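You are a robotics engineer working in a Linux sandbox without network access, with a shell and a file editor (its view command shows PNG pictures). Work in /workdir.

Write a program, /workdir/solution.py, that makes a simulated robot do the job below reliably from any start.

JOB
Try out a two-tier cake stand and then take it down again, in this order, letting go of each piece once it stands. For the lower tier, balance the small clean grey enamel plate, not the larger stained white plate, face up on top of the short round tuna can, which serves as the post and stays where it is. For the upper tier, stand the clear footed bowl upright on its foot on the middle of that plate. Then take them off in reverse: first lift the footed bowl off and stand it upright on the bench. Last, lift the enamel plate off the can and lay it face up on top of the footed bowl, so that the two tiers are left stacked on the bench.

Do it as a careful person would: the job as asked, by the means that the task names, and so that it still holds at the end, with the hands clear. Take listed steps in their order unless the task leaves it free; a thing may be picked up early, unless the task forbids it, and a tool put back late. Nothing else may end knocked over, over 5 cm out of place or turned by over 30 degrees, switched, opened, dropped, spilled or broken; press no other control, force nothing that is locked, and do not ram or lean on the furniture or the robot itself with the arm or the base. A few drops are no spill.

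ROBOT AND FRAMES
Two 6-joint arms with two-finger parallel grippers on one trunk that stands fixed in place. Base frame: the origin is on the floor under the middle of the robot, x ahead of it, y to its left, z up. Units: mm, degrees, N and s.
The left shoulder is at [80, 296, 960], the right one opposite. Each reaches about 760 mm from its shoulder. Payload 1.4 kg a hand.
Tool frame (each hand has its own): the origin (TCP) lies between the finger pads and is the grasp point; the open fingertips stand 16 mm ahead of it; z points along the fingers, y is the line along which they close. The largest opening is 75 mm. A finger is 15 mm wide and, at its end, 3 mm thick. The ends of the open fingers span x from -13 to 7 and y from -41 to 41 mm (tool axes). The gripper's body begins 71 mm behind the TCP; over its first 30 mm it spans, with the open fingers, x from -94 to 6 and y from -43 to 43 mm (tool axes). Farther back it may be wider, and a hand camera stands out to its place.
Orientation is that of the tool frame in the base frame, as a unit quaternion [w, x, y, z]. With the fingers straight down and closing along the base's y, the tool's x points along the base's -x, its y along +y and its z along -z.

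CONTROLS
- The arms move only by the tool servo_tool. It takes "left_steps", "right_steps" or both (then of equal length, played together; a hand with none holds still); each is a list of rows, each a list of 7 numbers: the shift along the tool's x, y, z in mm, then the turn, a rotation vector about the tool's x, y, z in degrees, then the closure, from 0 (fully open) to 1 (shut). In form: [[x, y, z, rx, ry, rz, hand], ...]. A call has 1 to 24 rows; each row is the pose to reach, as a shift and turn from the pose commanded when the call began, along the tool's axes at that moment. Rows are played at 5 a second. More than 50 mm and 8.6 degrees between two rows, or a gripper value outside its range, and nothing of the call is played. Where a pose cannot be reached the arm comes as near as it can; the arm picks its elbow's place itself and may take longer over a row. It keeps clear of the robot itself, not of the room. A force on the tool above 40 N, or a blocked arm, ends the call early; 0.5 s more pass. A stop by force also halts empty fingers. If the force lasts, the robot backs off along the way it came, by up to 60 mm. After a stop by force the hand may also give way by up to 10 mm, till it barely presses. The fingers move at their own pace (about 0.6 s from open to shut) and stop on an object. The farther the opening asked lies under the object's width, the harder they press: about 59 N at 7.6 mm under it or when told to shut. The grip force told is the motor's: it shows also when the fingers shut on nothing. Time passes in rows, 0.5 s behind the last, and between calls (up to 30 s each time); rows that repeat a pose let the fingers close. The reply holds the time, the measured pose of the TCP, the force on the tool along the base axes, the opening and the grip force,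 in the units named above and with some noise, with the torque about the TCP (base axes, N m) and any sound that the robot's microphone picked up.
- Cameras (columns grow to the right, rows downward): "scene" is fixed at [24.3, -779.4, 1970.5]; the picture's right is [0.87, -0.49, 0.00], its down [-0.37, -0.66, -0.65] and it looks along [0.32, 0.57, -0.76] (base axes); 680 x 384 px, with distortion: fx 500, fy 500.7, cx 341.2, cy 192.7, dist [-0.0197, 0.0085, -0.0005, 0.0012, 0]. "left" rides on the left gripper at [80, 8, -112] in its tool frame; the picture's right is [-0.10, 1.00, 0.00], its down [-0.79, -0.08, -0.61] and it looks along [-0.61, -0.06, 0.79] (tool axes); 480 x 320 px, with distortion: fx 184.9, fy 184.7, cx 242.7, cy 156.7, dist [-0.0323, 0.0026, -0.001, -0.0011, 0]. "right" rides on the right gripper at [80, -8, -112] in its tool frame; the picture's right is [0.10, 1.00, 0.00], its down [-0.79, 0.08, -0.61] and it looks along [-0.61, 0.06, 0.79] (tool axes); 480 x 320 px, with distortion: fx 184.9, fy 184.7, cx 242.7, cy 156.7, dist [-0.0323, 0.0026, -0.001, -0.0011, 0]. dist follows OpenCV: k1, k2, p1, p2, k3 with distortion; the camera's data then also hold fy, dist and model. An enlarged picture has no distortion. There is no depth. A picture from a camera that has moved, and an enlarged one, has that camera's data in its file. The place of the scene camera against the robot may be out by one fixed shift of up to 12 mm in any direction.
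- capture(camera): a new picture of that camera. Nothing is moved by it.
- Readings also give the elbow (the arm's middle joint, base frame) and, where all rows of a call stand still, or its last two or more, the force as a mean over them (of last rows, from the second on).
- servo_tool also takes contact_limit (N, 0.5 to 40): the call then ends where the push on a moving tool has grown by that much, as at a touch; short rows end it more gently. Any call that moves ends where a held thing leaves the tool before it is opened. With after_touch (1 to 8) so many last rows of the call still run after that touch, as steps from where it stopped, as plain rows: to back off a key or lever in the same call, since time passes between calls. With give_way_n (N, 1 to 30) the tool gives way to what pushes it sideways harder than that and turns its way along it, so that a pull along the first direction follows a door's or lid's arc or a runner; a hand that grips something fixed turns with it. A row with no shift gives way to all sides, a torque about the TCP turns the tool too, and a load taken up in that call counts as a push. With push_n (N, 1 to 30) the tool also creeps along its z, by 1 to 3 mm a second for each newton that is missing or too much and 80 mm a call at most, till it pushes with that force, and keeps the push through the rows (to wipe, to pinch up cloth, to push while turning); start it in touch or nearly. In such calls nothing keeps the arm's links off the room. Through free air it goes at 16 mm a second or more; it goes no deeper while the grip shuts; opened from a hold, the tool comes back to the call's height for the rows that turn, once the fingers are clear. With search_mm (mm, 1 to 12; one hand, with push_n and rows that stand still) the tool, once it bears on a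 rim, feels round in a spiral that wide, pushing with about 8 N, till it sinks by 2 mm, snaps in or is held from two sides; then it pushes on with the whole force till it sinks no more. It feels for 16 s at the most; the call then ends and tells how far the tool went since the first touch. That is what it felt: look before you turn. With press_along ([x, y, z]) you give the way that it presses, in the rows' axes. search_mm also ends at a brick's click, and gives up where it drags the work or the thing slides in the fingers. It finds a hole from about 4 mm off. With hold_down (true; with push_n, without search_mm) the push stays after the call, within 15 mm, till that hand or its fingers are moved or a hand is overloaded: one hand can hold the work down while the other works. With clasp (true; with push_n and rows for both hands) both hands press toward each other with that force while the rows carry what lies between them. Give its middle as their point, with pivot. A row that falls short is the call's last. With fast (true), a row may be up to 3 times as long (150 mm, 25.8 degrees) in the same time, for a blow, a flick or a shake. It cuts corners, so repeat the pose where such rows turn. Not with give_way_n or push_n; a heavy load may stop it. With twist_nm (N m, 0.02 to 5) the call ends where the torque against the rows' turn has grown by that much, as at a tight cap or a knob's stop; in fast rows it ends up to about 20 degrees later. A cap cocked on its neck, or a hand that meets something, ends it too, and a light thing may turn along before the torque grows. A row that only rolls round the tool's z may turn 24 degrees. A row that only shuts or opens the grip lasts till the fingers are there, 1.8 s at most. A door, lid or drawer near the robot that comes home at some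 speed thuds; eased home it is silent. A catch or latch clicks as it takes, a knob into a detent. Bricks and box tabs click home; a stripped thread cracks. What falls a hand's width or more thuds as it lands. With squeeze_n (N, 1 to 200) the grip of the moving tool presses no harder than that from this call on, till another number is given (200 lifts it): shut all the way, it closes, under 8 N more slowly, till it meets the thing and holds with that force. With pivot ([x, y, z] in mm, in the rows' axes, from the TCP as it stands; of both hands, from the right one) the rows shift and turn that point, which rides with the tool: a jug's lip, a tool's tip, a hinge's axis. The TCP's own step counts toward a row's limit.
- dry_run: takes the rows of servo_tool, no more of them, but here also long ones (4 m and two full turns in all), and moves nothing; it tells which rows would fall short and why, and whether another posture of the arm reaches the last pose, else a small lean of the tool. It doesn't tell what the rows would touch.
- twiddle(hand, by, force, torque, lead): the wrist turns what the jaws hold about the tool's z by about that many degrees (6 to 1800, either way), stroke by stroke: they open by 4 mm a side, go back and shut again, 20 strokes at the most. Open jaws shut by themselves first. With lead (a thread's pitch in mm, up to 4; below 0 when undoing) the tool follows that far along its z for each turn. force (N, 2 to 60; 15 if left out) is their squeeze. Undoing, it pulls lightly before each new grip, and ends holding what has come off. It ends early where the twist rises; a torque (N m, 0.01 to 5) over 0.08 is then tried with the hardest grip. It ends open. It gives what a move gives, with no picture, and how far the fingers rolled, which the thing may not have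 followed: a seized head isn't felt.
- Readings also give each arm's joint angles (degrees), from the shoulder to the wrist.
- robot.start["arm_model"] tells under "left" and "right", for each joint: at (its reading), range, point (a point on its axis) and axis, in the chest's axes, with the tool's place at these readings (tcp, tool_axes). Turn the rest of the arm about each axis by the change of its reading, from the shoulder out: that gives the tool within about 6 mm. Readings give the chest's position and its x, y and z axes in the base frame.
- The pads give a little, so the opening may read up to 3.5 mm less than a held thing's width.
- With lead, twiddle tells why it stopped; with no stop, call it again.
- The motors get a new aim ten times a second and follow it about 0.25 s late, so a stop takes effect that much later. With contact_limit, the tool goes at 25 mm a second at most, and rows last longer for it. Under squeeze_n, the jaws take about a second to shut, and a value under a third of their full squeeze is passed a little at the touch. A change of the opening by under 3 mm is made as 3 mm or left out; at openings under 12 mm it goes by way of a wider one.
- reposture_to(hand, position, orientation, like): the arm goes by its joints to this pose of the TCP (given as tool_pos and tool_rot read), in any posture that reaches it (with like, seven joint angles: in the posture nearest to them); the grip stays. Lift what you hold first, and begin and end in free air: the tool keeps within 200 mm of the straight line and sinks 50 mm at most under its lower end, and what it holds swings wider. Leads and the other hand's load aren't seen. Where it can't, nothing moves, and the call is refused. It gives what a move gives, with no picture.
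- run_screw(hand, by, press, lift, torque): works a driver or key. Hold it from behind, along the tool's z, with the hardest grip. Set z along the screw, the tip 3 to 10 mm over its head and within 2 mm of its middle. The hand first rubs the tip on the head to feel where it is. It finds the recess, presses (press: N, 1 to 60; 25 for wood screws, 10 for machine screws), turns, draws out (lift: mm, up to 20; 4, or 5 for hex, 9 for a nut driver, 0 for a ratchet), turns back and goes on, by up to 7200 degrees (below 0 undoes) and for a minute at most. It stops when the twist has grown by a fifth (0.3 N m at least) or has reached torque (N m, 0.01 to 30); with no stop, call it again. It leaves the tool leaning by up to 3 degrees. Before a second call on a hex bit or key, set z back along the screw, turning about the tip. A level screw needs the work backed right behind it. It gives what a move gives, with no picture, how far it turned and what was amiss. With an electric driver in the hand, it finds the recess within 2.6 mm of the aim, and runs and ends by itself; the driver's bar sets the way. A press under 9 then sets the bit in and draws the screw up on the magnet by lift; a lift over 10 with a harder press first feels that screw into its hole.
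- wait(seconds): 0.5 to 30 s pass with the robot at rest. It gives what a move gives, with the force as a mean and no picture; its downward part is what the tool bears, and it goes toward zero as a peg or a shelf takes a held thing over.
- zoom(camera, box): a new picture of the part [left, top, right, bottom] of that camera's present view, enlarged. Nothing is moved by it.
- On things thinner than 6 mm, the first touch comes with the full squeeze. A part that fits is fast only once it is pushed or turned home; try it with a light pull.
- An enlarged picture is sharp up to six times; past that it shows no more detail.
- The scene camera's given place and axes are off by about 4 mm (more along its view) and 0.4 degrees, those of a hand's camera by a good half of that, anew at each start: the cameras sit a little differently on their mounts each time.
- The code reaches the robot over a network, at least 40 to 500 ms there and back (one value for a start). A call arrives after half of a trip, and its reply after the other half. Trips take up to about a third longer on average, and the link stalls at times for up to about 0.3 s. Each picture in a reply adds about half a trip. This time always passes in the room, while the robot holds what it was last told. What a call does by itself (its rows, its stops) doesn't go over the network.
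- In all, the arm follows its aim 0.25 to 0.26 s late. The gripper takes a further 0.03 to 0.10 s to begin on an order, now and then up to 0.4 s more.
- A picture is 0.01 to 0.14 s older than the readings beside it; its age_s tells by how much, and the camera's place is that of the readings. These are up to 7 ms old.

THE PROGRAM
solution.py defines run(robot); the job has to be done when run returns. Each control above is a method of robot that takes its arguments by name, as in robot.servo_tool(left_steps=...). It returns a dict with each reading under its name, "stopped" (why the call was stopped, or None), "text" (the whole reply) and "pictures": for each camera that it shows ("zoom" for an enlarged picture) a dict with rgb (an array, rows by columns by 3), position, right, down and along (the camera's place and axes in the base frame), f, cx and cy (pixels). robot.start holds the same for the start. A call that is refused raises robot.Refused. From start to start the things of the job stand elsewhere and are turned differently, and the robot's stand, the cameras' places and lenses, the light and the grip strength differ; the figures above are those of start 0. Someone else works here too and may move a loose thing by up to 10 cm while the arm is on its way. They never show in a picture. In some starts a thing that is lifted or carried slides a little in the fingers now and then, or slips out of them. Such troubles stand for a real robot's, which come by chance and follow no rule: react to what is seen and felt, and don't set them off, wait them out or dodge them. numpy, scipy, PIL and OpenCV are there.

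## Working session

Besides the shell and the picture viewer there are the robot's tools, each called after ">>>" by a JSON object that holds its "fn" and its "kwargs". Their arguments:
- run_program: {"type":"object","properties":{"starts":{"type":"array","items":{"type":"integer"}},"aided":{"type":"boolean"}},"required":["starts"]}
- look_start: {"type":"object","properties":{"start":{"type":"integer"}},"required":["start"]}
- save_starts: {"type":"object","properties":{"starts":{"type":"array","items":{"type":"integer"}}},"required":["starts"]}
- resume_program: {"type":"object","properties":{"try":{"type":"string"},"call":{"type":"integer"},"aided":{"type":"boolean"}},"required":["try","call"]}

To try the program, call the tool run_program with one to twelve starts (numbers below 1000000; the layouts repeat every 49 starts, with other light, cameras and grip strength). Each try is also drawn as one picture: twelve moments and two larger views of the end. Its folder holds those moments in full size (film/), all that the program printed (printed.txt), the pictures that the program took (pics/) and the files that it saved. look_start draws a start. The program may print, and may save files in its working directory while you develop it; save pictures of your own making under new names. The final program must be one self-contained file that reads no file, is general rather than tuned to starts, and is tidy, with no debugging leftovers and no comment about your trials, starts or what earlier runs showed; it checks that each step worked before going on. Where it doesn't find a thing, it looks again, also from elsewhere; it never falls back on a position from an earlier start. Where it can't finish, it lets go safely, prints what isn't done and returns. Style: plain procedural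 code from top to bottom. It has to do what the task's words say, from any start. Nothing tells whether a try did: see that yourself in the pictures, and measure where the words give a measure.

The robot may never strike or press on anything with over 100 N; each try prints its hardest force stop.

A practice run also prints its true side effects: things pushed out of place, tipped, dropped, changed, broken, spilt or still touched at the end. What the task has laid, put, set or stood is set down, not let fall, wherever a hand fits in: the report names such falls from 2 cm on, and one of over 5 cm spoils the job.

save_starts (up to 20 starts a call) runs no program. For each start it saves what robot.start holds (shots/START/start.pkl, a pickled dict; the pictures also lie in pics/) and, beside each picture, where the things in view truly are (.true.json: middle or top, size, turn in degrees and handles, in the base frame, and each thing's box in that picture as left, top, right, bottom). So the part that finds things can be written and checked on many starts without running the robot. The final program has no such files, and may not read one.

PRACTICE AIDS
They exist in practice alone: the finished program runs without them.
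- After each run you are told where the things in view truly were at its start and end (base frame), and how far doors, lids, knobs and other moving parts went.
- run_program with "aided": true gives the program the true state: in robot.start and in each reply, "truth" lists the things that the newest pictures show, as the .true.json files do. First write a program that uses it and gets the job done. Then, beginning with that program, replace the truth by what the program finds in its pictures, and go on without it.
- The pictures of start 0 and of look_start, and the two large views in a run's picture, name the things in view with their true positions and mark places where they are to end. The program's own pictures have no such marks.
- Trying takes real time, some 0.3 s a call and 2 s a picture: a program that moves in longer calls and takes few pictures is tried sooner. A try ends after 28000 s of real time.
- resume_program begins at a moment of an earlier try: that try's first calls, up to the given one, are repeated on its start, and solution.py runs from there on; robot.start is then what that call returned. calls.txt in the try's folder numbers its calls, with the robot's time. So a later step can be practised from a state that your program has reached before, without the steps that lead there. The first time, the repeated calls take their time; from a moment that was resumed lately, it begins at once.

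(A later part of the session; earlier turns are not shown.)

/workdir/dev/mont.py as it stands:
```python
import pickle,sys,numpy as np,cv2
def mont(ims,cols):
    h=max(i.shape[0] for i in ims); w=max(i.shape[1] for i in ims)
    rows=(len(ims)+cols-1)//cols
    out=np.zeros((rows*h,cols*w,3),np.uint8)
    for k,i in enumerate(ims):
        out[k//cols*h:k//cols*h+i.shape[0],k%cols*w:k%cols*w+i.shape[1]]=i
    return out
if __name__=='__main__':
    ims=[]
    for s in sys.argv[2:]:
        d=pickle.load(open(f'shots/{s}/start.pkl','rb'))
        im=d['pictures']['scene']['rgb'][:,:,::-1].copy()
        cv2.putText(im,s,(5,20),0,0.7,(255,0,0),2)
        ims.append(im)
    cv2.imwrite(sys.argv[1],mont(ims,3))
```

```bash
cd /workdir; cat src/f_job.py
```

```text
# ---------------------------------------------------------------- the parts of a move

def free_hands():
    return [hand for hand in SIDE if not state.held or state.held.hand != hand]


def locate(thing, heights):
    """Look for a thing that stands at one of some heights, from one place after another."""
    for place, bearing, slope in (([150, 230, 1190], -5, 53), ([220, 360, 1210], -20, 56), ([220, 150, 1210], 10, 56)):
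        for hand in free_hands()[::-1 if thing == "bowl" else 1]:
            travel(hand, *camera_pose(hand, np.multiply(place, [1, SIDE[hand], 1]), bearing * SIDE[hand], slope))
            if search(hand, thing, (BENCH_FRONT + 20, -560), (BENCH_BACK, 520), heights):
                return
    raise Trouble(f"the {thing} is nowhere to be seen")


def sight(hand, thing):
    """Find a thing anew from where the hand is; it must not be far from its known place."""
    place = state.place[thing]
    seen = search(hand, thing, place - 130, place + 130, [place[2]])
    if not seen or flat_distance(state.place[thing], place) > 50:
        raise Trouble(f"the {thing} is not where it was")
    return seen


def poses_at(plan, seen):
    """The base of a seen thing and the grip poses at it, as the hand must read them, given how it truly leans."""
    level, here = tilt_onto(seen.up, UP), measured(plan.hand)[0]
    base, slant = here + level @ (seen.base - here), tilt_onto(UP, state.axis[plan.thing])
    poses = grip_poses(plan.thing, np.zeros(3), plan.grip, plan.bearing)
    return base, [(base + slant @ p, level.T @ slant @ rot) for p, rot in poses]


def look_again(plan, seen, stand_off):
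    """Go to one of the grip poses and see the thing from there."""
    base, poses = poses_at(plan, seen)
    reach(plan.hand, *poses[stand_off], tries=2)
    here = measured(plan.hand)[0]
    seen = look(plan.hand, plan.thing, here + tilt_onto(UP, seen.up) @ (base - here), seen.axis, 6, 1.5, plan.start[2])
    if not seen:
        raise Trouble(f"the {plan.thing} is not where it was")
    return seen


def take(plan):
    """Pinch a thing by its rim, unless it is held already."""
    hand, thing = plan.hand, plan.thing
    park(OTHER[hand])
    if state.held:
        return
    travel(hand, *grip_poses(thing, plan.start, plan.grip, plan.bearing)[3])
    set_opening(hand, SHAPES[thing].opening)
    seen = sight(hand, thing)
    if np.linalg.norm(poses_at(plan, seen)[1][3][0] - measured(hand)[0]) > 25:
        seen = look_again(plan, seen, 3)
    base, (pinch, clear, *_) = poses_at(plan, look_again(plan, seen, 2))
    reach(hand, *clear, tries=2)
    reach(hand, *pinch, step=12, tries=2)
    set_opening(hand, 0)
    plan.lever, plan.axis = np.array([base - pinch[0], state.axis[thing]]) @ measured(hand)[1]
    state.held = plan
    check_grip(plan)
    state.axis[thing] = UP


def holds(hand):
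    return 1.0 < opening(hand) < 10


def check_grip(plan):
    if not holds(plan.hand):
        raise Trouble(f"the {plan.thing} is not between the fingers")


def held_base(plan):
    """Where the base of the held thing should be by the hand's reading."""
    p, rot = measured(plan.hand)
    return p + rot @ plan.lever


def held_axis(plan):
    return measured(plan.hand)[1] @ plan.axis


def carry(plan, goal):
    """Lift the held thing over what stands in the way and take it over a goal."""
    hand, thing, here = plan.hand, plan.thing, held_base(plan)
    height = carry_height(thing, np.r_[here[:2], plan.start[2]], goal)
    merits = bearing_merits(hand, thing, goal, plan.grip, height, plan.dip) - 0.001 * np.abs(BEARINGS - plan.bearing)
    shift(hand, max(height + 14 - here[2], 0) * UP, 15)
    check_grip(plan)
    if angle_between(held_axis(plan), UP) > 3:
        correct(plan, np.zeros(3), tilt_onto(held_axis(plan), UP))
    p, rot = state.command[hand]
    lever, swing = rot @ plan.lever, np.radians(BEARINGS[np.argmax(merits)] - plan.bearing)
    way = np.r_[(goal - p - lever)[:2], 0]
    shares = eased(np.linalg.norm(way) + 150 * abs(swing), 28)
    send(hand, [(p + lever + s * way - turn(s * swing * UP) @ lever, turn(s * swing * UP) @ rot) for s in shares])
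    check_grip(plan)
    plan.goal, plan.bearing, state.place[thing] = goal, plan.bearing + np.degrees(swing), held_base(plan)


def correct(plan, by, rotation):
    """Shift the held thing, and turn it about its base."""
    p, rot = measured(plan.hand)
    lever = rot @ plan.lever
    reach(plan.hand, p + by + lever - rotation @ lever, rotation @ rot, step=10, tries=2)
    check_grip(plan)


def watch(plan, offset, axis=UP, spread=8):
    """Offset and axis of the moved thing from its support, as the watching camera sees them near a guess."""
    below = plan.below
    lean = tilt_onto(UP, below.axis)
    base, axis = below.base + lean @ offset, lean @ axis
    around = [hull_points(plan.support, below.base, below.axis, 8), hull_points(plan.thing, base, axis, 1.5 * spread)]
    picture = take_picture(OTHER[plan.hand], np.vstack(around))
    above = fit(picture, plan.thing, base, axis, spread, spread / 2)
    if above.score < SHAPES[plan.thing].sure:
        raise Trouble(f"the {plan.thing} is not to be seen over the {plan.support}")
    if plan.thing == "plate":
        hide(picture, np.vstack([hull_points("plate", above.base, above.axis)[12:], above.base - 22 * above.axis]))
    again = fit(picture, plan.support, below.base, below.axis, 3, 0.7)
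    if again.share > 0.4 and again.score < 0.7 * SHAPES[plan.support].sure:
        raise Trouble(f"the {plan.support} is not where it was")
    return lean.T @ (above.base - below.base), lean.T @ above.axis


def align(plan, offset, axis, aim, aim_axis, within):
    """Bring the held thing from its offset and axis to those aimed at; tell where it has got to."""
    for _ in range(4):
        correct(plan, aim - offset, tilt_onto(axis, aim_axis))
        offset, axis = watch(plan, aim, aim_axis)
        if max(flat_distance(offset, aim), abs(offset - aim)[2] / 2, angle_between(axis, aim_axis)) < within:
            break
    return offset, axis


def let_go(plan, width):
    """Open the fingers and draw the hand back from the thing."""
    pinch, clear = [p for p, _ in grip_poses(plan.thing, np.zeros(3), plan.grip, plan.bearing, plan.dip)[:2]]
    p, rot = measured(plan.hand)
    set_opening(plan.hand, width)
    state.held, state.place[plan.thing] = None, plan.goal
    if plan.thing == "bowl":
        state.last_pinch = plan.bearing + 90 * plan.grip.side
    glide(plan.hand, p + clear - pinch, rot, 12)
    shift(plan.hand, 35 * UP)


def stand_on_bench(thing):
    """Stand a thing on a free spot of the row in which the three things were found."""
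    spots = [np.array([state.row, y, BENCH]) for y in range(-360, 361, 45)]
    spots = [spot for spot in spots if all(flat_distance(spot, place) > 215 for _, place in standing(thing))]
    plan = state.held or plan_move(thing, spots)
    if not plan or not spots:
        raise Trouble(f"no hand can take the {thing} to a free spot")
    take(plan)
    carry(plan, min(spots, key=lambda spot: flat_distance(spot, plan.goal)))
    shift(plan.hand, (BENCH + 32 - held_base(plan)[2]) * UP, 15)
    lower_till_it_rests(plan.hand, 70)
    let_go(plan, SHAPES[thing].opening)


def bring_over(thing, support, dip=0):
    """Take a thing and hold it over its support under the eye of the other hand."""
    goal = state.place[support] + SEAT[thing, support] * UP
    plan = state.held or plan_move(thing, [goal], dip)
    if not plan:
        stand_on_bench(thing)
        raise Trouble(f"no hand could take the {thing} all the way to the {support}")
    plan.support = support
    take(plan)
    carry(plan, goal)
    if support == "can":
        shift(plan.hand, 40 * UP, 15)
        state.place[thing] = held_base(plan)
    travel(OTHER[plan.hand], *plan_watch(plan))
    plan.below = sight(OTHER[plan.hand], support)
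    return plan, *watch(plan, held_base(plan) - state.place[support] - 10 * UP, held_axis(plan), 14)


# ---------------------------------------------------------------- the steps of the job

def plate_on_can():
    """The arm springs forward as the can takes the load, so the plate is aimed a little short."""
    seat = SEAT["plate", "can"] * UP
    plan, offset, axis = bring_over("plate", "can")
    offset, axis = align(plan, offset, axis, seat + 22 * UP, UP, 5)
    align(plan, offset, axis, seat + 8 * UP - 4 * heading(plan.bearing), UP, 2.5)
    lower_till_it_rests(plan.hand, 40)
    release_on_seat(plan, *watch(plan, seat), 13, 6)


def bowl_on_plate():
    """A push on its rim would tip the bowl, so it is lowered only until the camera sees it seated."""
    seat = SEAT["bowl", "plate"] * UP
    plan, offset, axis = bring_over("bowl", "plate")
    offset, axis = align(plan, offset, axis, seat + 27 * UP, UP, 5)
    for _ in range(3):
        offset, axis = align(plan, offset, axis, seat + 7 * UP, UP, 2.5)
        correct(plan, (seat[2] - 1 - offset[2]) * UP, np.eye(3))
        offset, axis = watch(plan, seat, UP, 6)
        if np.linalg.norm(offset - seat) < 5:
            break
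    release_on_seat(plan, offset, axis, 10, 8)


def release_on_seat(plan, offset, axis, most_offset, most_tilt):
    """Let go of a thing that has come down on its support, and see that it stands in the middle and upright."""
    thing, support = plan.thing, plan.support
    seat = SEAT[thing, support] * UP
    if offset[2] > seat[2] + 12 or flat_distance(offset, seat) > 1.5 * most_offset:
        raise Trouble(f"the {thing} has not come down on the {support}")
    let_go(plan, SHAPES[thing].opening)
    offset, axis = watch(plan, seat)
    state.place[thing] = state.place[support] + np.r_[offset[:2], seat[2]]
    state.axis[thing] = axis if angle_between(axis, UP) > 2.5 else UP
    if flat_distance(offset, seat) > most_offset or angle_between(axis, UP) > most_tilt:
        raise Trouble(f"the {thing} does not stand well on the {support}")


def bowl_on_bench():
    stand_on_bench("bowl")


def wedge(plan, offset, axis, bearing):
    """Turn the dipped plate to a bearing and lower it until it lodges in the mouth of the bowl."""
    swing, dipped = turn(np.radians(bearing - plan.bearing) * UP), sloped(bearing, DIP - 90)
    aim = 168 * UP - PLATE_TOP * dipped - 2 * heading(bearing)
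    if abs(bearing - plan.bearing) > 1:
        correct(plan, aim + 6 * UP - offset, swing)
        plan.bearing = bearing
        offset, axis = watch(plan, aim + 6 * UP, dipped)
    align(plan, offset, axis, aim, dipped, 2.5)
    lower_till_it_rests(plan.hand, 60)
    return watch(plan, 148 * UP - PLATE_TOP * dipped, sloped(bearing, DIP - 93))


def plate_on_bowl():
    """Lay the plate into the mouth of the bowl, which is barely wider than the plate.

    The lower finger cannot follow it in, so the plate goes in far edge first, lodges, and is then pressed level.
    The mouth is not quite round: the near edge passes the rim best at the bearing where the plate lodges highest.
    """
    plan, offset, axis = bring_over("plate", "bowl", DIP)
    first, dipped = plan.bearing, sloped(plan.bearing, DIP - 90)
    offset, axis = align(plan, offset, axis, 195 * UP - PLATE_TOP * dipped, dipped, 5)
    heights = {}
    for bearing in (first, first + 8.5, first - 8.5, None):
        if heights:
            shift(plan.hand, 40 * UP, 10)
            offset, axis = watch(plan, offset + 20 * UP, sloped(plan.bearing, DIP - 90))
        offset, axis = wedge(plan, offset, axis, max(heights, key=heights.get) if bearing is None else bearing)
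        height = heights[bearing] = (offset + PLATE_TOP * axis)[2]
        print("DEPTH", height, plan.bearing)
        if height > min(heights.values()) + 3.5 or (len(heights) == 3 and height > max(heights.values()) - 1):
            break
    if not 132 < height < 162 or flat_distance(offset + PLATE_TOP * axis, np.zeros(3)) > 14:
        raise Trouble("the plate has not lodged in the bowl")
    pinch = measured(plan.hand)
    let_go(plan, 14)
    press_level(plan, pinch, *watch(plan, offset, axis))


def press_level(plan, pinch, offset, axis):
    """Press the high edge of the lodged plate down with shut fingers, until they rest on the bowl's rim."""
    set_opening(plan.hand, 0)
    for inward in (-4, -1, 2):
        reach(plan.hand, pinch[0] + 30 * UP + inward * heading(plan.bearing), pinch[1])
        lower_till_it_rests(plan.hand, 70)
        shift(plan.hand, 50 * UP)
        offset, axis = watch(plan, (offset + 123 * UP) / 2, unit(axis + UP), 10)
        if angle_between(axis, UP) < 7.5:
            return
    print(f"The plate lies on the bowl, but leans by {angle_between(axis, UP):.0f} degrees.")


def survey(done):
    """Find the things that are not held, and tell how many steps stand as done."""
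    held = state.held.thing if state.held else None
    on_can, on_bowl = BENCH + SEAT["plate", "can"], BENCH + SEAT["plate", "bowl"]
    if held != "plate":
        locate("plate", [BENCH] if not state.place else [BENCH, on_can, on_bowl] if done == 3 else [BENCH, on_can])
    stacked = held != "plate" and state.place["plate"][2] == on_can
    if stacked:
        state.place["can"] = np.r_[state.place["plate"][:2], BENCH]
    elif done < 2:
        locate("can", [BENCH])
    if held != "bowl":
        locate("bowl", [BENCH, on_can + SEAT["bowl", "plate"]] if stacked and done in (1, 2) else [BENCH])
    state.axis.update({thing: UP for thing, place in standing() if place[2] == BENCH})
    state.row = state.row or np.median([place[0] for place in state.place.values()])
    if done == 1 and not stacked:
        if held:
            stand_on_bench(held)
        return 0
    return 4 if held != "plate" and state.place["plate"][2] == on_bowl else done


def recover():
    """After trouble: lift what is still held, and get the empty hands away from the things."""
    plan = state.held
    if plan and not holds(plan.hand):
        set_opening(plan.hand, SHAPES[plan.thing].opening)
        state.held = None
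    for hand in SIDE:
        p, rot = measured(hand)
        with suppress(Trouble):
            if hand not in free_hands():
                shift(hand, 30 * UP - 10 * heading(plan.bearing), 12)
            elif clearance(balls_of(hand), standing()) < 15:
                glide(hand, p - 40 * rot[:, 2] + 10 * UP, rot, 12)
    for hand in free_hands() if state.place else ():
        park(hand)


def begin(robot):
    state.robot, state.reading, state.place = robot, {}, {}
    state.held = state.last_pinch = state.row = None
    state.axis = dict.fromkeys(SHAPES, UP)
    take_readings(robot.start)
    state.command = {hand: measured(hand) for hand in SIDE}
    state.closure = {hand: NEARLY_SHUT for hand in SIDE}
    state.lens = {hand: {key: robot.start["pictures"][hand][key] for key in ("f", "fy", "cx", "cy", "dist")}
                  for hand in SIDE}
    for hand in SIDE:
        with suppress(Trouble):
            leave_start(hand)


def finish():
    """Set down whatever is still held and take both hands away."""
    for _ in range(3):
        with suppress(Trouble):
            recover()
            if not state.held:
                return
            stand_on_bench(state.held.thing)


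def run(robot):
    steps = {"the plate on the can": plate_on_can, "the bowl on the plate": bowl_on_plate,
             "the bowl on the bench": bowl_on_bench, "the plate on the bowl": plate_on_bowl}
    begin(robot)
    done = troubles = 0
    while done < len(steps) and troubles < 5:
        try:
            recover()
            done = survey(done)
            if done < len(steps):
                list(steps.values())[done]()
                done += 1
        except Trouble as trouble:
            print("Looking again, because", trouble)
            troubles += 1
    finish()
    if done < len(steps):
        print("Not done:", ", ".join(list(steps)[done:]))
```

```bash
cd /workdir; cat dev/wrap.py; cat dev/tr.sh; cat dev/res.py; cat dev/ed.py; python dev/res.py 033
```

```text
# ======================= DEV WRAPPER
import pickle, traceback, time as _time, builtins
_OUT=open('trace.txt','w')
def print(*a,**k):
    builtins.print(*a,file=_OUT,flush=True)
    if any(w in ' '.join(map(str,a)) for w in ('TROUBLE','STOPPED','Error','calls','Not done','leans','RESULT')): builtins.print(*a)
LOG=[]; TRUTH={}
NAMES={'enamel plate':'plate','can of tuna':'can','footed trifle bowl':'bowl'}
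np.set_printoptions(precision=1,suppress=True,linewidth=220)
class _Spy:
    def __init__(s,r): s._r=r; s.start=r.start; s.Refused=r.Refused; s.n=0;s.t0=0; s.note(r.start)
    def note(s,rep):
        s.fresh={NAMES[t['name']]:t for t in rep.get('truth',[]) or [] if t['name'] in NAMES}; TRUTH.update(s.fresh); s.time=rep.get('time')
    def __getattr__(s,k):
        f=getattr(s._r,k)
        def g(**kw):
            rep=f(**kw); s.n+=1; s.note(rep)
            LOG.append(dict(kind='call',n=s.n,name=k,r={a:b for a,b in rep.items() if a not in('pictures','text','truth')},cmd=dict(getattr(state,'command',{})),closure=dict(getattr(state,'closure',{}))))
            if rep.get('stopped'): print('   [%d] STOPPED'%s.n,rep['stopped'])
            if 'sound' in rep and rep['sound']: print('   [%d] sound'%s.n,rep['sound'])
            return rep
        return g
_take_picture=take_picture
def take_picture(hand,*a,**k):
    p=_take_picture(hand,*a,**k); p['n']=state.robot.n
    LOG.append(dict(kind='pic',n=p['n'],hand=hand,pic={a:b for a,b in p.items() if a not in('edges','hidden')},truth=dict(state.robot.fresh),reading=dict(state.reading),stage=list(STAGE)))
    return p
_fit=fit
def fit(picture,thing,*a,**k):
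    s=_fit(picture,thing,*a,**k)
    LOG.append(dict(kind='fit',n=picture['n'],thing=thing,base=s.base,axis=s.axis,score=s.score,args=a))
    return s
STAGE=[]
def _tr(n):
    t=TRUTH.get(n)
    return '' if not t else '%s c%s t%s z%s'%(n,np.array(t['centre']),t['tilt'],t['foot_top_z'][0])
def _trace(name,show):
    f=globals().get(name)
    if f is None: return
    def g(*a,**k):
        STAGE.append(name)
        try:
            out=f(*a,**k)
        except Trouble as e:
            if not getattr(e,'told',0): e.told=1; print('[%d] TROUBLE in'%state.robot.n,'/'.join(STAGE),':',e)
            raise
        finally: STAGE.pop()
        t=show(out,*a,**k)
        if t: print('[%d]'%state.robot.n,name,t)
        return out
    globals()[name]=g
def _rel(a,b,o):
    if a in state.robot.fresh and b in TRUTH:
        A,B=TRUTH[a],TRUTH[b]; true=np.subtract(A['centre'],B['centre'])+SHAPES[b].height/2*UP-SHAPES[a].height/2*o[1]
        return 'TRUE %s tilt %s err %s'%(true.round(),A['tilt'],(o[0]-true).round())+(' bowlyaw %d'%B['yaw'] if b=='bowl' else '')
    return ''
def _lastfits(k): return ' '.join('%s %.2f'%(e['thing'],e['score']) for e in [e for e in LOG if e['kind']=='fit'][-k:])
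_trace('locate',lambda o,t,*a:'%s %s | %s | %s'%(t,state.place[t],_lastfits(1),_tr(t)))
_trace('sight',lambda o,h,t,*a:'%s %s %s lean %.1f h %.0f| %.2f | %s'%(h,t,state.place[t],angle_between(o.axis,UP),o.height,o.score,_tr(t)))
_trace('plan_move',lambda o,*a,**k:o and '%s %s side %d slope %d bearing %s merit %.2f'%(o.thing,o.hand,o.grip.side,o.grip.slope,o.bearing,o.merit))
def _view(o,p):
    h=OTHER[p.hand];d=p.goal+SHAPES[p.thing].height/2*UP-o[0]-o[1]@camera_mount(h)[0]
    return '%s bearing %.0f slope %.0f dist %.0f'%(h,bearing_of(d),90-angle_between(-unit(d),UP),np.linalg.norm(d))
_trace('plan_watch',_view)
_trace('take',lambda o,p:'w %.1f'%opening(p.hand))
_trace('carry',lambda o,p,*a:'w %.1f bearing %.0f'%(opening(p.hand),p.bearing)+_peek())
_trace('watch',lambda o,p,*a,**k:'%s tilt %.1f | %s | %s'%(o[0],angle_between(o[1],UP),_lastfits(2),_rel(p.thing,p.support,o)))
_trace('look_again',lambda o,p,*a:'%.2f lean %.1f h %.0f'%(o.score,angle_between(o.axis,UP),o.height))
def _peek():
    if 'bowl_on_bench' not in STAGE or 'truth' not in state.robot.start: return ''
    state.robot.capture(camera='scene'); return ' held %s | %s'%(held_base(state.held),_tr('bowl'))
_trace('lower_till_it_rests',lambda o,h,*a:'z %.1f cmd %.1f'%(measured(h)[0][2],state.command[h][0][2])+_peek())
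for _n in ('let_go','plate_on_can','bowl_on_plate','bowl_on_bench','plate_on_bowl','wedge','align','travel','recover','survey','press_level'): _trace(_n,lambda *a,**k:None)
_run=run
def run(robot):
    try: _run(_Spy(robot))
    except Exception: print(traceback.format_exc() if not isinstance(__import__('sys').exc_info()[1],Trouble) else '')
    finally:
        print('calls',state.robot.n,'time',state.robot.time,'cpu %.0f'%_time.process_time())
        pickle.dump(LOG,open('log.pkl','wb'))
#!/bin/sh
# compact trace: dev/tr.sh RUN from to
awk -v a=$2 -v b=$3 '{n=$1;gsub(/[][]/,"",n)} n+0>=a&&n+0<=b||/DEPTH/&&p{print;p=1} n+0>b{p=0}' /workdir/runs/$1/trace.txt | sed -e 's/  */ /g;s/\[ /[/g;s/\. /  /g;s/\.\]/]/g;s/  */ /g;s/ tilt / t/g;s/lower_till_it_rests/lower/;s/| plate 0/p/;s/| bowl 0/b/;s/ plate 0\./ p./;s/ bowl 0\./ b./;s/ can 0\./ c./' | grep -v "^Looking" | cut -c1-130
# one line per key event of runs
import sys,glob,re
for pat in sys.argv[1:]:
  for d in sorted(glob.glob(f'/workdir/runs/{pat}*')):
    T=open(d+'/trace.txt').read().split('\n');out=[]
    def tv(l):
        m=re.search(r'TRUE \[(.*?)\] tilt (\d+) err \[(.*?)\]',l)
        if m: return 'true(%s)t%s e(%s)'%(','.join(x.rstrip('.') for x in m[1].split()),m[2],','.join(x.rstrip('.') for x in m[3].split()))
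        m=re.search(r'watch \[(.*?)\] tilt ([\d.]+)',l)
        return 'seen(%s)t%s'%(','.join('%.0f'%float(x) for x in m[1].split()),m[2]) if m else '?'
    for i,l in enumerate(T):
        if 'plan_move' in l: w=l.split();out.append('\n  %s %s %s%s/%s'%(w[0],w[2],w[3][0],w[5],w[7]))
        elif ' take w' in l or ' carry w' in l: out.append('w'+l.split()[3])
        elif 'TROUBLE' in l: out.append('!'+l.split()[0]+l.split(' in ')[1].split(' ')[0].split('/')[-1])
        elif 'DEPTH' in l: out.append('D%.1f'%float(l.split()[1])+(re.sub(r'true\(.*?,.*?,(.*?)\)t(\d+).*',r'(\1,t\2)',tv(T[i-1])) if 'TRUE' in T[i-1] else ''))
        elif 'lower_till' in l and 'bowl c' in l: out.append('bench '+l.split('] ')[-1].split()[0])
        elif ' watch ' in l and (i+1==len(T) or not any(k in T[i+1] for k in(' watch ','lower_till','DEPTH'))): out.append(tv(l))
    print(d.split('/')[-1],' '.join(out))
import os
os.chdir('/workdir')
def sub(f,a,b):
    s=open(f).read(); assert a in s,(f,a); open(f,'w').write(s.replace(a,b))
def redef(f,name,new):
    s=open(f).read(); a=s.index('def '+name+'('); b=s.find('\n\n\n',a)
    b=len(s.rstrip('\n')) if b<0 else b
    open(f,'w').write(s[:a]+new.strip('\n')+s[b:] if new.strip() else s[:a]+s[b+3:])
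033_start26 
  [12] plate r-1/22 w3.8 w3.8 true(-8,-18,39)t2 e(-4,19,20) ![59]plate_on_can ![77]locate ![107]locate ![126]locate ![145]locate w3.8 w3.8
033_start35 
  [13] plate l1/22 w3.6 w3.6 true(2,1,38)t0 e(-0,-1,0) 
  [68] bowl r1/22 w8.6 w8.6 ![87]sight w8.3 ![104]carry w8.3 w8.3 true(-28,-73,78)t2 e(-4,-3,-2) ![115]align w8.3 ![125]carry w8.3 ![130]carry w8.3 ![130]carry w8.3 ![130]carry w8.3 ![130]carry
033_start46 
  [12] plate l-1/22 w3.5 w3.5 true(-11,-5,38)t0 e(0,-1,0) 
  [64] bowl r-1/22 ![77]take 
  [86] bowl r-1/22 w7.0 w7.0 true(-3,0,15)t4 e(6,2,1) 
  [141] bowl l1/30 w7.2 w7.0 bench t6 
  [189] plate l1/22 w3.8 w3.8 D140.7(121,t14) D139.8(121,t15) D145.9(125,t13) true(-3,-0,126)t4 e(9,0,-5)
033_start9 
  [8] plate l-1/22 w3.2 w3.2 true(5,-1,38)t0 e(1,-1,-0) 
  [62] bowl r-1/22 w8.3 w8.2 true(1,-1,15)t1 e(1,1,1) 
  [114] bowl r-1/22 ![127]take 
  [137] bowl r-1/22 w9.2 w7.0 bench t20 
  [181] plate r1/22 w3.6 w3.6 ![202]sight w3.6 w3.6 true(-20,-2,230)t1 e(35,-20,-40) ![219]watch w3.2 w3.2 D139.7(120,t14) D140.1(120,t15) D143.5(125,t14) true(-2,-1,125)t4 e(8,1,-3)
```

```bash
cd /workdir; cat dev/plans.py; cat dev/ov.py; cat dev/calls.py; ls runs | tail -20; ls runs/033_start35
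```

```text
import sys,json,glob,time
sys.path.insert(0,'/workdir/src')
from all import *
import all as A
np.set_printoptions(precision=0,suppress=True,linewidth=200)
N={'enamel plate':'plate','can of tuna':'can','footed trifle bowl':'bowl'}
def layout(s):
    out={}
    for f in glob.glob(f'/workdir/shots/{s}/**/*.true.json',recursive=True):
        d=json.load(open(f)); d=d['things'] if isinstance(d,dict) else d
        for t in d:
            if t['name'] in N: out[N[t['name']]]=np.r_[t['centre'][:2],900.]
    return out
state.lens={h:dict(f=185,fy=185,cx=240,cy=160,dist=[-.03,0,0,0,0]) for h in SIDE}
A.measured=lambda h:rest_pose(h);A.opening=lambda h:6
if __name__=='__main__':
  for s in map(int,sys.argv[1:]) if sys.argv[1:] else range(49):
    state.place=layout(s); c=state.place['can'];spots=[np.array([np.median([p[0] for p in state.place.values()]),y,900]) for y in(c[1]+230,c[1]-230) if abs(y)<370]; line=f'{s:2d}';state.last_pinch=None
    for thing,support in (('plate','can'),('bowl','plate'),('bowl',None),('plate','bowl')):
        goal=state.place[support]+SEAT[thing,support]*UP if support else None
        try:
            p=plan_move(thing,[goal] if support else spots,DIP if support=="bowl" else 0);goal=p.goal;ht=carry_height(thing,p.start,goal);b0=p.bearing
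            p.bearing=BEARINGS[np.argmax(bearing_merits(p.hand,thing,goal,p.grip,ht,p.dip)-.001*abs(BEARINGS-b0))];p.goal=goal
            line+=f'|{p.hand[0]}{p.grip.side:+d} {p.grip.slope} {p.merit:.1f}'+('' if support else ' y%.0f'%goal[1])
            if thing=='bowl': state.last_pinch=p.bearing+90*p.grip.side
            if support:
                p.support=support;hb=np.r_[goal[:2],ht];state.place[thing]=hb;state.command={p.hand:grip_poses(thing,hb,p.grip,p.bearing)[0]}
                o=plan_watch(p);h=OTHER[p.hand];d=goal+SHAPES[thing].height/2*UP-o[0]-o[1]@camera_mount(h)[0];line+=' W%.0f,%.0f,%.0f'%(bearing_of(d)-p.bearing,90-angle_between(-unit(d),UP),np.linalg.norm(d))
        except Trouble as e: line+='| NONE'
        state.place[thing]=goal
    print(line)
import sys,pickle,glob
sys.path.insert(0,'/workdir/src');sys.path.insert(0,'/workdir/dev')
from all import *
from mont import mont
state.axis=dict.fromkeys(SHAPES,UP)
def load(run):
    return pickle.load(open(sorted(glob.glob(f'/workdir/runs/{run}')+glob.glob(f'/workdir/runs/{run}_*'))[0]+'/log.pkl','rb'))
def draw(pic,fits,scale=1,label=''):
    im=cv2.resize(pic['rgb'][:,:,::-1].copy(),None,fx=scale,fy=scale,interpolation=cv2.INTER_CUBIC)
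    for thing,base,axis,col in fits:
        pts,_=outline(thing,base[None],axis[None],pic['position']);u,v=project(pic,pts[0])
        for a,b in zip(u,v): cv2.circle(im,(int((a+.5)*scale*16-8),int((b+.5)*scale*16-8)),12,col,-1,cv2.LINE_AA,4)
    k=np.argmax([pic['down'][2]*-1,pic['right'][2]*-1,pic['down'][2],pic['right'][2]])
    im=np.ascontiguousarray(np.rot90(im,[0,0,2,2][k]))
    cv2.putText(im,label,(3,14),0,0.5,(255,0,0),1,cv2.LINE_AA)
    return im
COL={'plate':(0,0,255),'can':(0,200,0),'bowl':(255,0,0)}
if __name__=='__main__':
  scale=0.8; cols=3; bare=False; groups=[]
  for a in sys.argv[1:]:
        if a[0]=='s': scale=float(a[1:])
        elif a[0]=='c': cols=int(a[1:])
        elif a=='bare': bare=True
        elif '_' in a or a[0]=='0': groups.append((a,[]))
        else: groups[-1][1].append(a)
  ims=[]
  for run_,args in groups:
    L=load(run_)
    for e in L:
        if e['kind']=='pic' and (not args or str(e['n']) in args):
            fs=[f for f in L if f['kind']=='fit' and f['n']==e['n']]
            best={}
            for f in fs:
                if f['thing'] not in best or f['score']>best[f['thing']]['score']: best[f['thing']]=f
            ims.append(draw(e['pic'],[] if bare else [(f['thing'],f['base'],f['axis'],COL[f['thing']]) for f in best.values()],scale,f"{e['n']} {e['hand']} "+' '.join('%.2f'%f['score'] for f in best.values())))
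  cv2.imwrite('/workdir/view/z.png',mont(ims,cols))
import sys
sys.path.insert(0,'/workdir/dev')
from ov import *
np.set_printoptions(precision=1,suppress=True,linewidth=220)
L=load(sys.argv[1]);h=sys.argv[2];a,b=int(sys.argv[3]),int(sys.argv[4])
C=[e for e in L if e['kind']=='call']
for i,e in enumerate(C):
    if a<=e['n']<=b:
        r=e['r']
        if h+'_tool_pos' not in r: continue
        state.reading=r;p,R=measured(h)
        cp,cR=C[min(i+1,len(C)-1)]['cmd'][h]
        print(e['n'],e['name'][:5],'p',p,'p-cmd',p-cp,'rot',np.degrees(turn_between(cR,R)),'w',r[h+'_width'],'F',r[h+'_force'],'M',r[h+'_moment'])
        for q in L:
            if q['kind']=='pic' and q['n']==e['n']: print('      ',{k:(t['centre'],t['tilt'],t['foot_top_z']) for k,t in q['truth'].items() if k in sys.argv[5:]})
027_start5
027_start7
027_start9
028_start0
028_start1
029_start0
029_start1
030_start0
030_start1
031_start0
031_start1
031_start2
031_start3
032_start0
032_start3
032_start35
033_start26
033_start35
033_start46
033_start9
calls.txt
film
film.png
log.pkl
pics
printed.txt
solution.py
trace.txt
```

```bash
cd /workdir; dev/tr.sh 033_start26 0 200; echo; dev/tr.sh 033_start35 55 200
```

```text
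[7] locate plate [503.1 118.4 900 ] p.85 | plate c[511 112 913] t0 z900.0
[9] locate can [608.9 -241 900 ] | c.67 | can c[624 -240 919] t0 z900.0
[12] locate bowl [552.6 -387.4 900 ] b.56 | bowl c[560 -400 978] t0 z900.0
[12] plan_move plate right side -1 slope 22 bearing 30.0 merit 1.36
[17] sight right plate [491.4 111 900 ] lean 5.0 h 902| 0.87 | plate c[511 112 913] t0 z900.0
[19] look_again 0.81 lean 4.9 h 900
[24] take w 3.8
[29] carry w 3.8 bearing -10
[30] plan_watch left bearing -75 slope 43 dist 500
[34] sight left can [644.2 -259.5 900 ] lean 4.3 h 900| 0.61 | can c[624 -240 919] t0 z900.0
[35] watch [-7.9 25 236 ] t1.5 p.71 c.61 | TRUE [-9 7 221] t1 err [1 18 15]
[39] watch [-7.4 -0.9 62.4] t0.4 p.71 c.55 | TRUE [-2 -20 43] t3 err [-5 19 19]
[42] watch [0.6 -0.1 61.3] t0.6 p.71 c.51 | TRUE [6 -20 41] t3 err [-6 20 20]
[45] watch [2.3 -0.6 59.9] t2.3 p.72 c.52 | TRUE [8 -20 40] t3 err [-5 19 20]
[48] watch [-0.7 -1.7 58.8] t1.9 p.70 c.50 | TRUE [4 -21 39] t3 err [-5 19 20]
[51] watch [-4 -2 58] t0.6 p.74 c.50 | TRUE [-0 -20 38] t2 err [-4 18 20]
[54] watch [-6 0.1 58.6] t0.3 p.76 c.51 | TRUE [-1 -19 39] t2 err [-5 19 20]
[58] lower z 973.6 cmd 965.0
[59] watch [-11.7 0.7 59 ] t2.5 p.78 c.59 | TRUE [-8 -18 39] t2 err [-4 19 20]
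[59] TROUBLE in plate_on_can : the plate has not come down on the can
[77] TROUBLE in survey/locate : the can is nowhere to be seen
[92] locate can [612.5 -243.4 900 ] | c.60 | can c[624 -240 919] t0 z900.0
[107] TROUBLE in survey/locate : the bowl is nowhere to be seen
[112] locate can [608.8 -241.7 900 ] | c.65 | can c[624 -240 919] t0 z900.0
[126] TROUBLE in survey/locate : the bowl is nowhere to be seen
[131] locate can [608.7 -242 900 ] | c.65 | can c[624 -240 919] t0 z900.0
[145] TROUBLE in survey/locate : the bowl is nowhere to be seen
[147] take w 3.8
[151] carry w 3.8 bearing 30
[165] lower z 934.7 cmd 932.3
Not done: the plate on the can, the bowl on the plate, the bowl on the bench, the plate on the bowl
calls 170 time 308.3 cpu 104

[66] locate plate [656.9 -321.4 938 ] p.57 | plate c[627 115 951] t0 z938.0
[68] locate bowl [514.7 -154.5 900 ] b.42 | bowl c[517 -158 978] t0 z900.0
[68] plan_move bowl right side 1 slope 22 bearing 20.0 merit 0.77
[73] sight right bowl [523 -164.3 900 ] lean 3.9 h 900| 0.47 | bowl c[517 -158 978] t0 z900.0
[76] look_again 0.57 lean 3.8 h 896
[81] take w 8.6
[83] carry w 8.6 bearing 20
[83] plan_watch left bearing -75 slope 22 dist 430
[87] TROUBLE in bowl_on_plate/sight : the plate is not where it was
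[98] locate plate [625.1 100.9 938 ] p.76 | plate c[627 115 951] t0 z938.0
[99] take w 8.3
[104] TROUBLE in bowl_on_plate/carry : the right hand was stopped: it fell short
[108] locate plate [630.5 107.6 938 ] p.73 | plate c[627 115 951] t0 z938.0
[109] take w 8.3
[111] carry w 8.3 bearing 65
[111] plan_watch left bearing -75 slope 22 dist 360
[114] sight left plate [624 109.8 938 ] lean 0.4 h 941| 0.78 | plate c[627 115 951] t0 z938.0
[115] watch [-31.9 -75.5 75.2] t1.2 b.39 p.73 | TRUE [-28 -73 78] t2 err [-4 -3 -2]
[115] TROUBLE in bowl_on_plate/align : the right hand cannot reach that far
[124] locate plate [625.1 100.6 938 ] p.75 | plate c[627 115 951] t0 z938.0
[125] take w 8.3
[125] TROUBLE in bowl_on_plate/carry : the right hand cannot reach that far
[129] locate plate [630 107 938] p.74 | plate c[627 115 951] t0 z938.0
[130] take w 8.3
[130] TROUBLE in bowl_on_plate/carry : the right hand cannot reach that far
[130] take w 8.3
[130] TROUBLE in carry : the right hand cannot reach that far
[130] take w 8.3
[130] TROUBLE in carry : the right hand cannot reach that far
[130] take w 8.3
[130] TROUBLE in carry : the right hand cannot reach that far
```

```bash
cd /workdir; python dev/ov.py c3 s0.9 033_start26 48 49 50 51 52 53 54 55 56 57 58 59; python dev/calls.py 033_start26 right 30 62 plate can | cut -c1-200
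```

```text
30 servo p [ 527.8 -224.3 1152.4] p-cmd [ -2.    3.3 -10.2] rot [-0.7  1.7  1. ] w 3.8 F [-2.4, -2.3, -3.2] M [0.04, 0.01, 0.01]
31 servo p [ 527.9 -224.4 1152.7] p-cmd [-1.9  3.2 -9.9] rot [-0.7  1.6  0.9] w 3.8 F [-3.1, -1.4, -2.6] M [0.02, 0.05, 0.07]
32 servo p [ 528.  -224.4 1152.8] p-cmd [-1.8  3.2 -9.8] rot [-0.7  1.6  0.9] w 3.8 F [-2.6, -1.4, -3.7] M [0.03, 0.05, 0.07]
36 servo p [ 536.4 -247.8  991.5] p-cmd [-1.1  4.5 -1.6] rot [-0.5  1.1  1.1] w 3.8 F [-0.4, 0.0, 1.5] M [-0.03, 0.11, 0.06]
37 servo p [ 535.5 -250.4  982.1] p-cmd [-2.3  2.7 -5. ] rot [-0.8  2.   0.9] w 3.8 F [0.4, 1.0, 2.0] M [-0.05, 0.16, 0.0]
38 servo p [ 535.9 -250.5  975.4] p-cmd [-2.3  2.2 -6.8] rot [-0.5  2.   0.5] w 3.8 F [-0.5, -0.1, 0.5] M [-0.05, 0.17, 0.07]
40 servo p [ 540.4 -251.1  971.7] p-cmd [-5.4  0.6 -8.4] rot [-0.4  1.9  0.5] w 3.8 F [-3.8, -0.8, -1.0] M [0.04, 0.07, -0.01]
41 servo p [ 543.7 -250.1  973.8] p-cmd [-5.1  0.1 -7.9] rot [-0.3  1.7  0.4] w 3.8 F [-3.4, -0.9, -1.0] M [0.01, -0.01, -0.03]
43 servo p [ 544.7 -248.   970.1] p-cmd [0.3 1.2 3.2] rot [0.4 0.2 0.4] w 3.8 F [0.2, 0.5, 2.4] M [0.01, 0.15, 0.06]
44 servo p [ 544.1 -247.7  968.9] p-cmd [ 5.   2.6 13.2] rot [ 0.8 -1.9  0.4] w 3.8 F [0.6, 0.1, 3.8] M [0.03, 0.14, 0.1]
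46 servo p [ 542.1 -247.4  968.2] p-cmd [ 8.4  1.5 23.5] rot [ 1.  -4.3  0.1] w 3.8 F [2.8, 0.0, 3.8] M [0.0, -0.04, 0.08]
47 servo p [ 540.7 -246.9  968.5] p-cmd [10.4  0.8 24.5] rot [ 0.9 -5.4 -0.1] w 3.8 F [1.4, -1.1, 0.4] M [-0.02, -0.2, 0.04]
49 servo p [ 538.3 -245.8  969.4] p-cmd [10.4 -0.4 25.1] rot [ 0.4 -5.7 -0.2] w 3.8 F [1.3, -0.7, 0.5] M [-0.14, -0.28, 0.01]
50 servo p [ 538.2 -245.6  969.5] p-cmd [10.3 -1.3 25.2] rot [ 0.1 -5.7 -0.3] w 3.8 F [1.7, -0.6, 1.0] M [-0.14, -0.26, 0.0]
52 servo p [ 537.7 -244.8  969.3] p-cmd [10.1 -3.1 26.6] rot [ 0.2 -5.  -0.6] w 3.8 F [-0.1, -1.4, 2.2] M [-0.08, -0.18, 0.02]
53 servo p [ 536.5 -243.4  968.8] p-cmd [ 8.6 -3.5 26.1] rot [ 0.4 -4.7 -0.9] w 3.8 F [1.4, -0.8, 4.1] M [-0.14, -0.08, 0.02]
55 servo p [ 536.2 -243.4  968.4] p-cmd [ 8.3 -3.5 29.7] rot [ 0.3 -4.9 -0.9] w 3.8 F [-0.4, -0.8, 4.1] M [-0.16, -0.02, 0.02]
56 servo p [ 536.8 -242.9  967.7] p-cmd [ 8.9 -3.  33. ] rot [ 0.4 -5.5 -1.1] w 3.8 F [-0.4, -0.4, 6.2] M [-0.12, -0.02, 0.01]
57 servo p [ 537.5 -242.7  967. ] p-cmd [ 9.6 -2.8 36.3] rot [ 0.6 -6.1 -1.2] w 3.8 F [-2.3, -1.3, 5.5] M [-0.14, -0.02, -0.01]
58 servo p [ 532.  -243.2  973.6] p-cmd [ 4.1 -3.3  8.6] rot [-0.5 -2.4 -0.7] w 3.8 F [0.5, -0.6, -2.5] M [-0.08, -0.27, -0.06]
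60 servo p [ 515.5 -242.2  983.6] p-cmd [ -2.5  -4.1 -11.4] rot [-0.8  1.5 -0.3] w 3.8 F [1.2, -1.2, -3.3] M [0.01, -0.11, -0.01]
61 servo p [ 515.7 -241.7  984. ] p-cmd [ -2.3  -3.6 -11. ] rot [-0.8  1.4 -0.2] w 3.8 F [0.6, -0.5, -2.4] M [-0.02, -0.09, 0.0]
62 servo p [ 515.5 -241.3  984.1] p-cmd [ -2.5  -3.2 -10.9] rot [-0.8  1.4 -0.2] w 3.8 F [1.3, -1.1, -3.4] M [-0.01, -0.05, -0.03]
```

View /workdir/view/z.png

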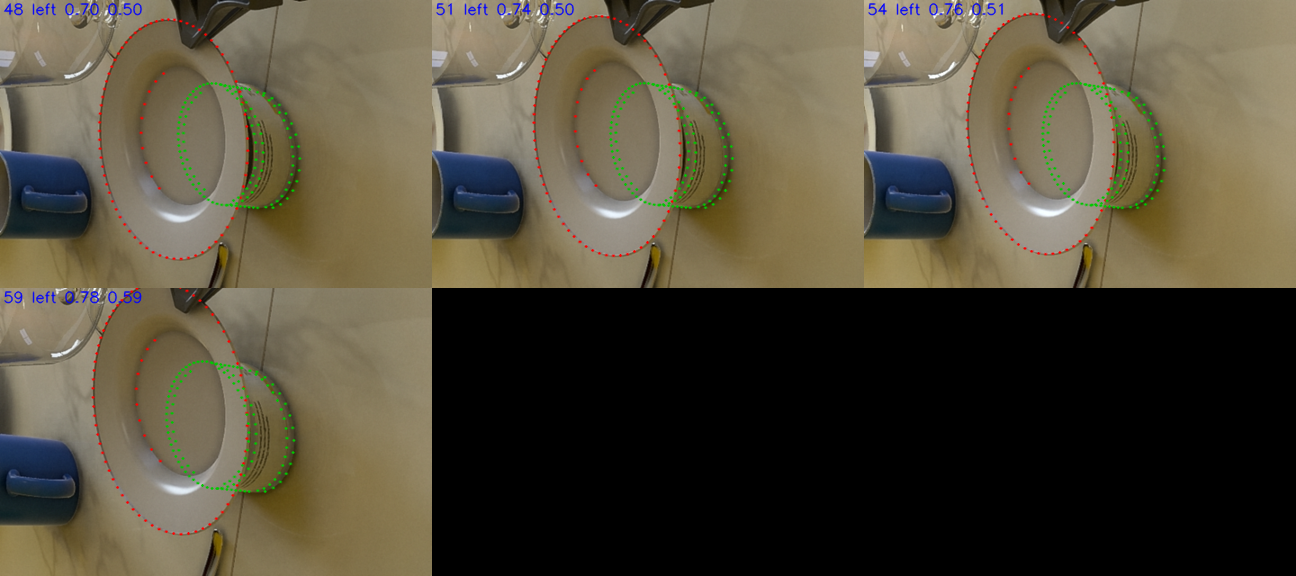

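```bash
cd /workdir; python dev/ov.py c2 s1.4 033_start26 33 34 35 39 && cp view/z.png view/z1.png; python dev/ov.py c3 s0.9 033_start35 60 61 62 63 64 65 66 67 68
```

```text
(no output)
```

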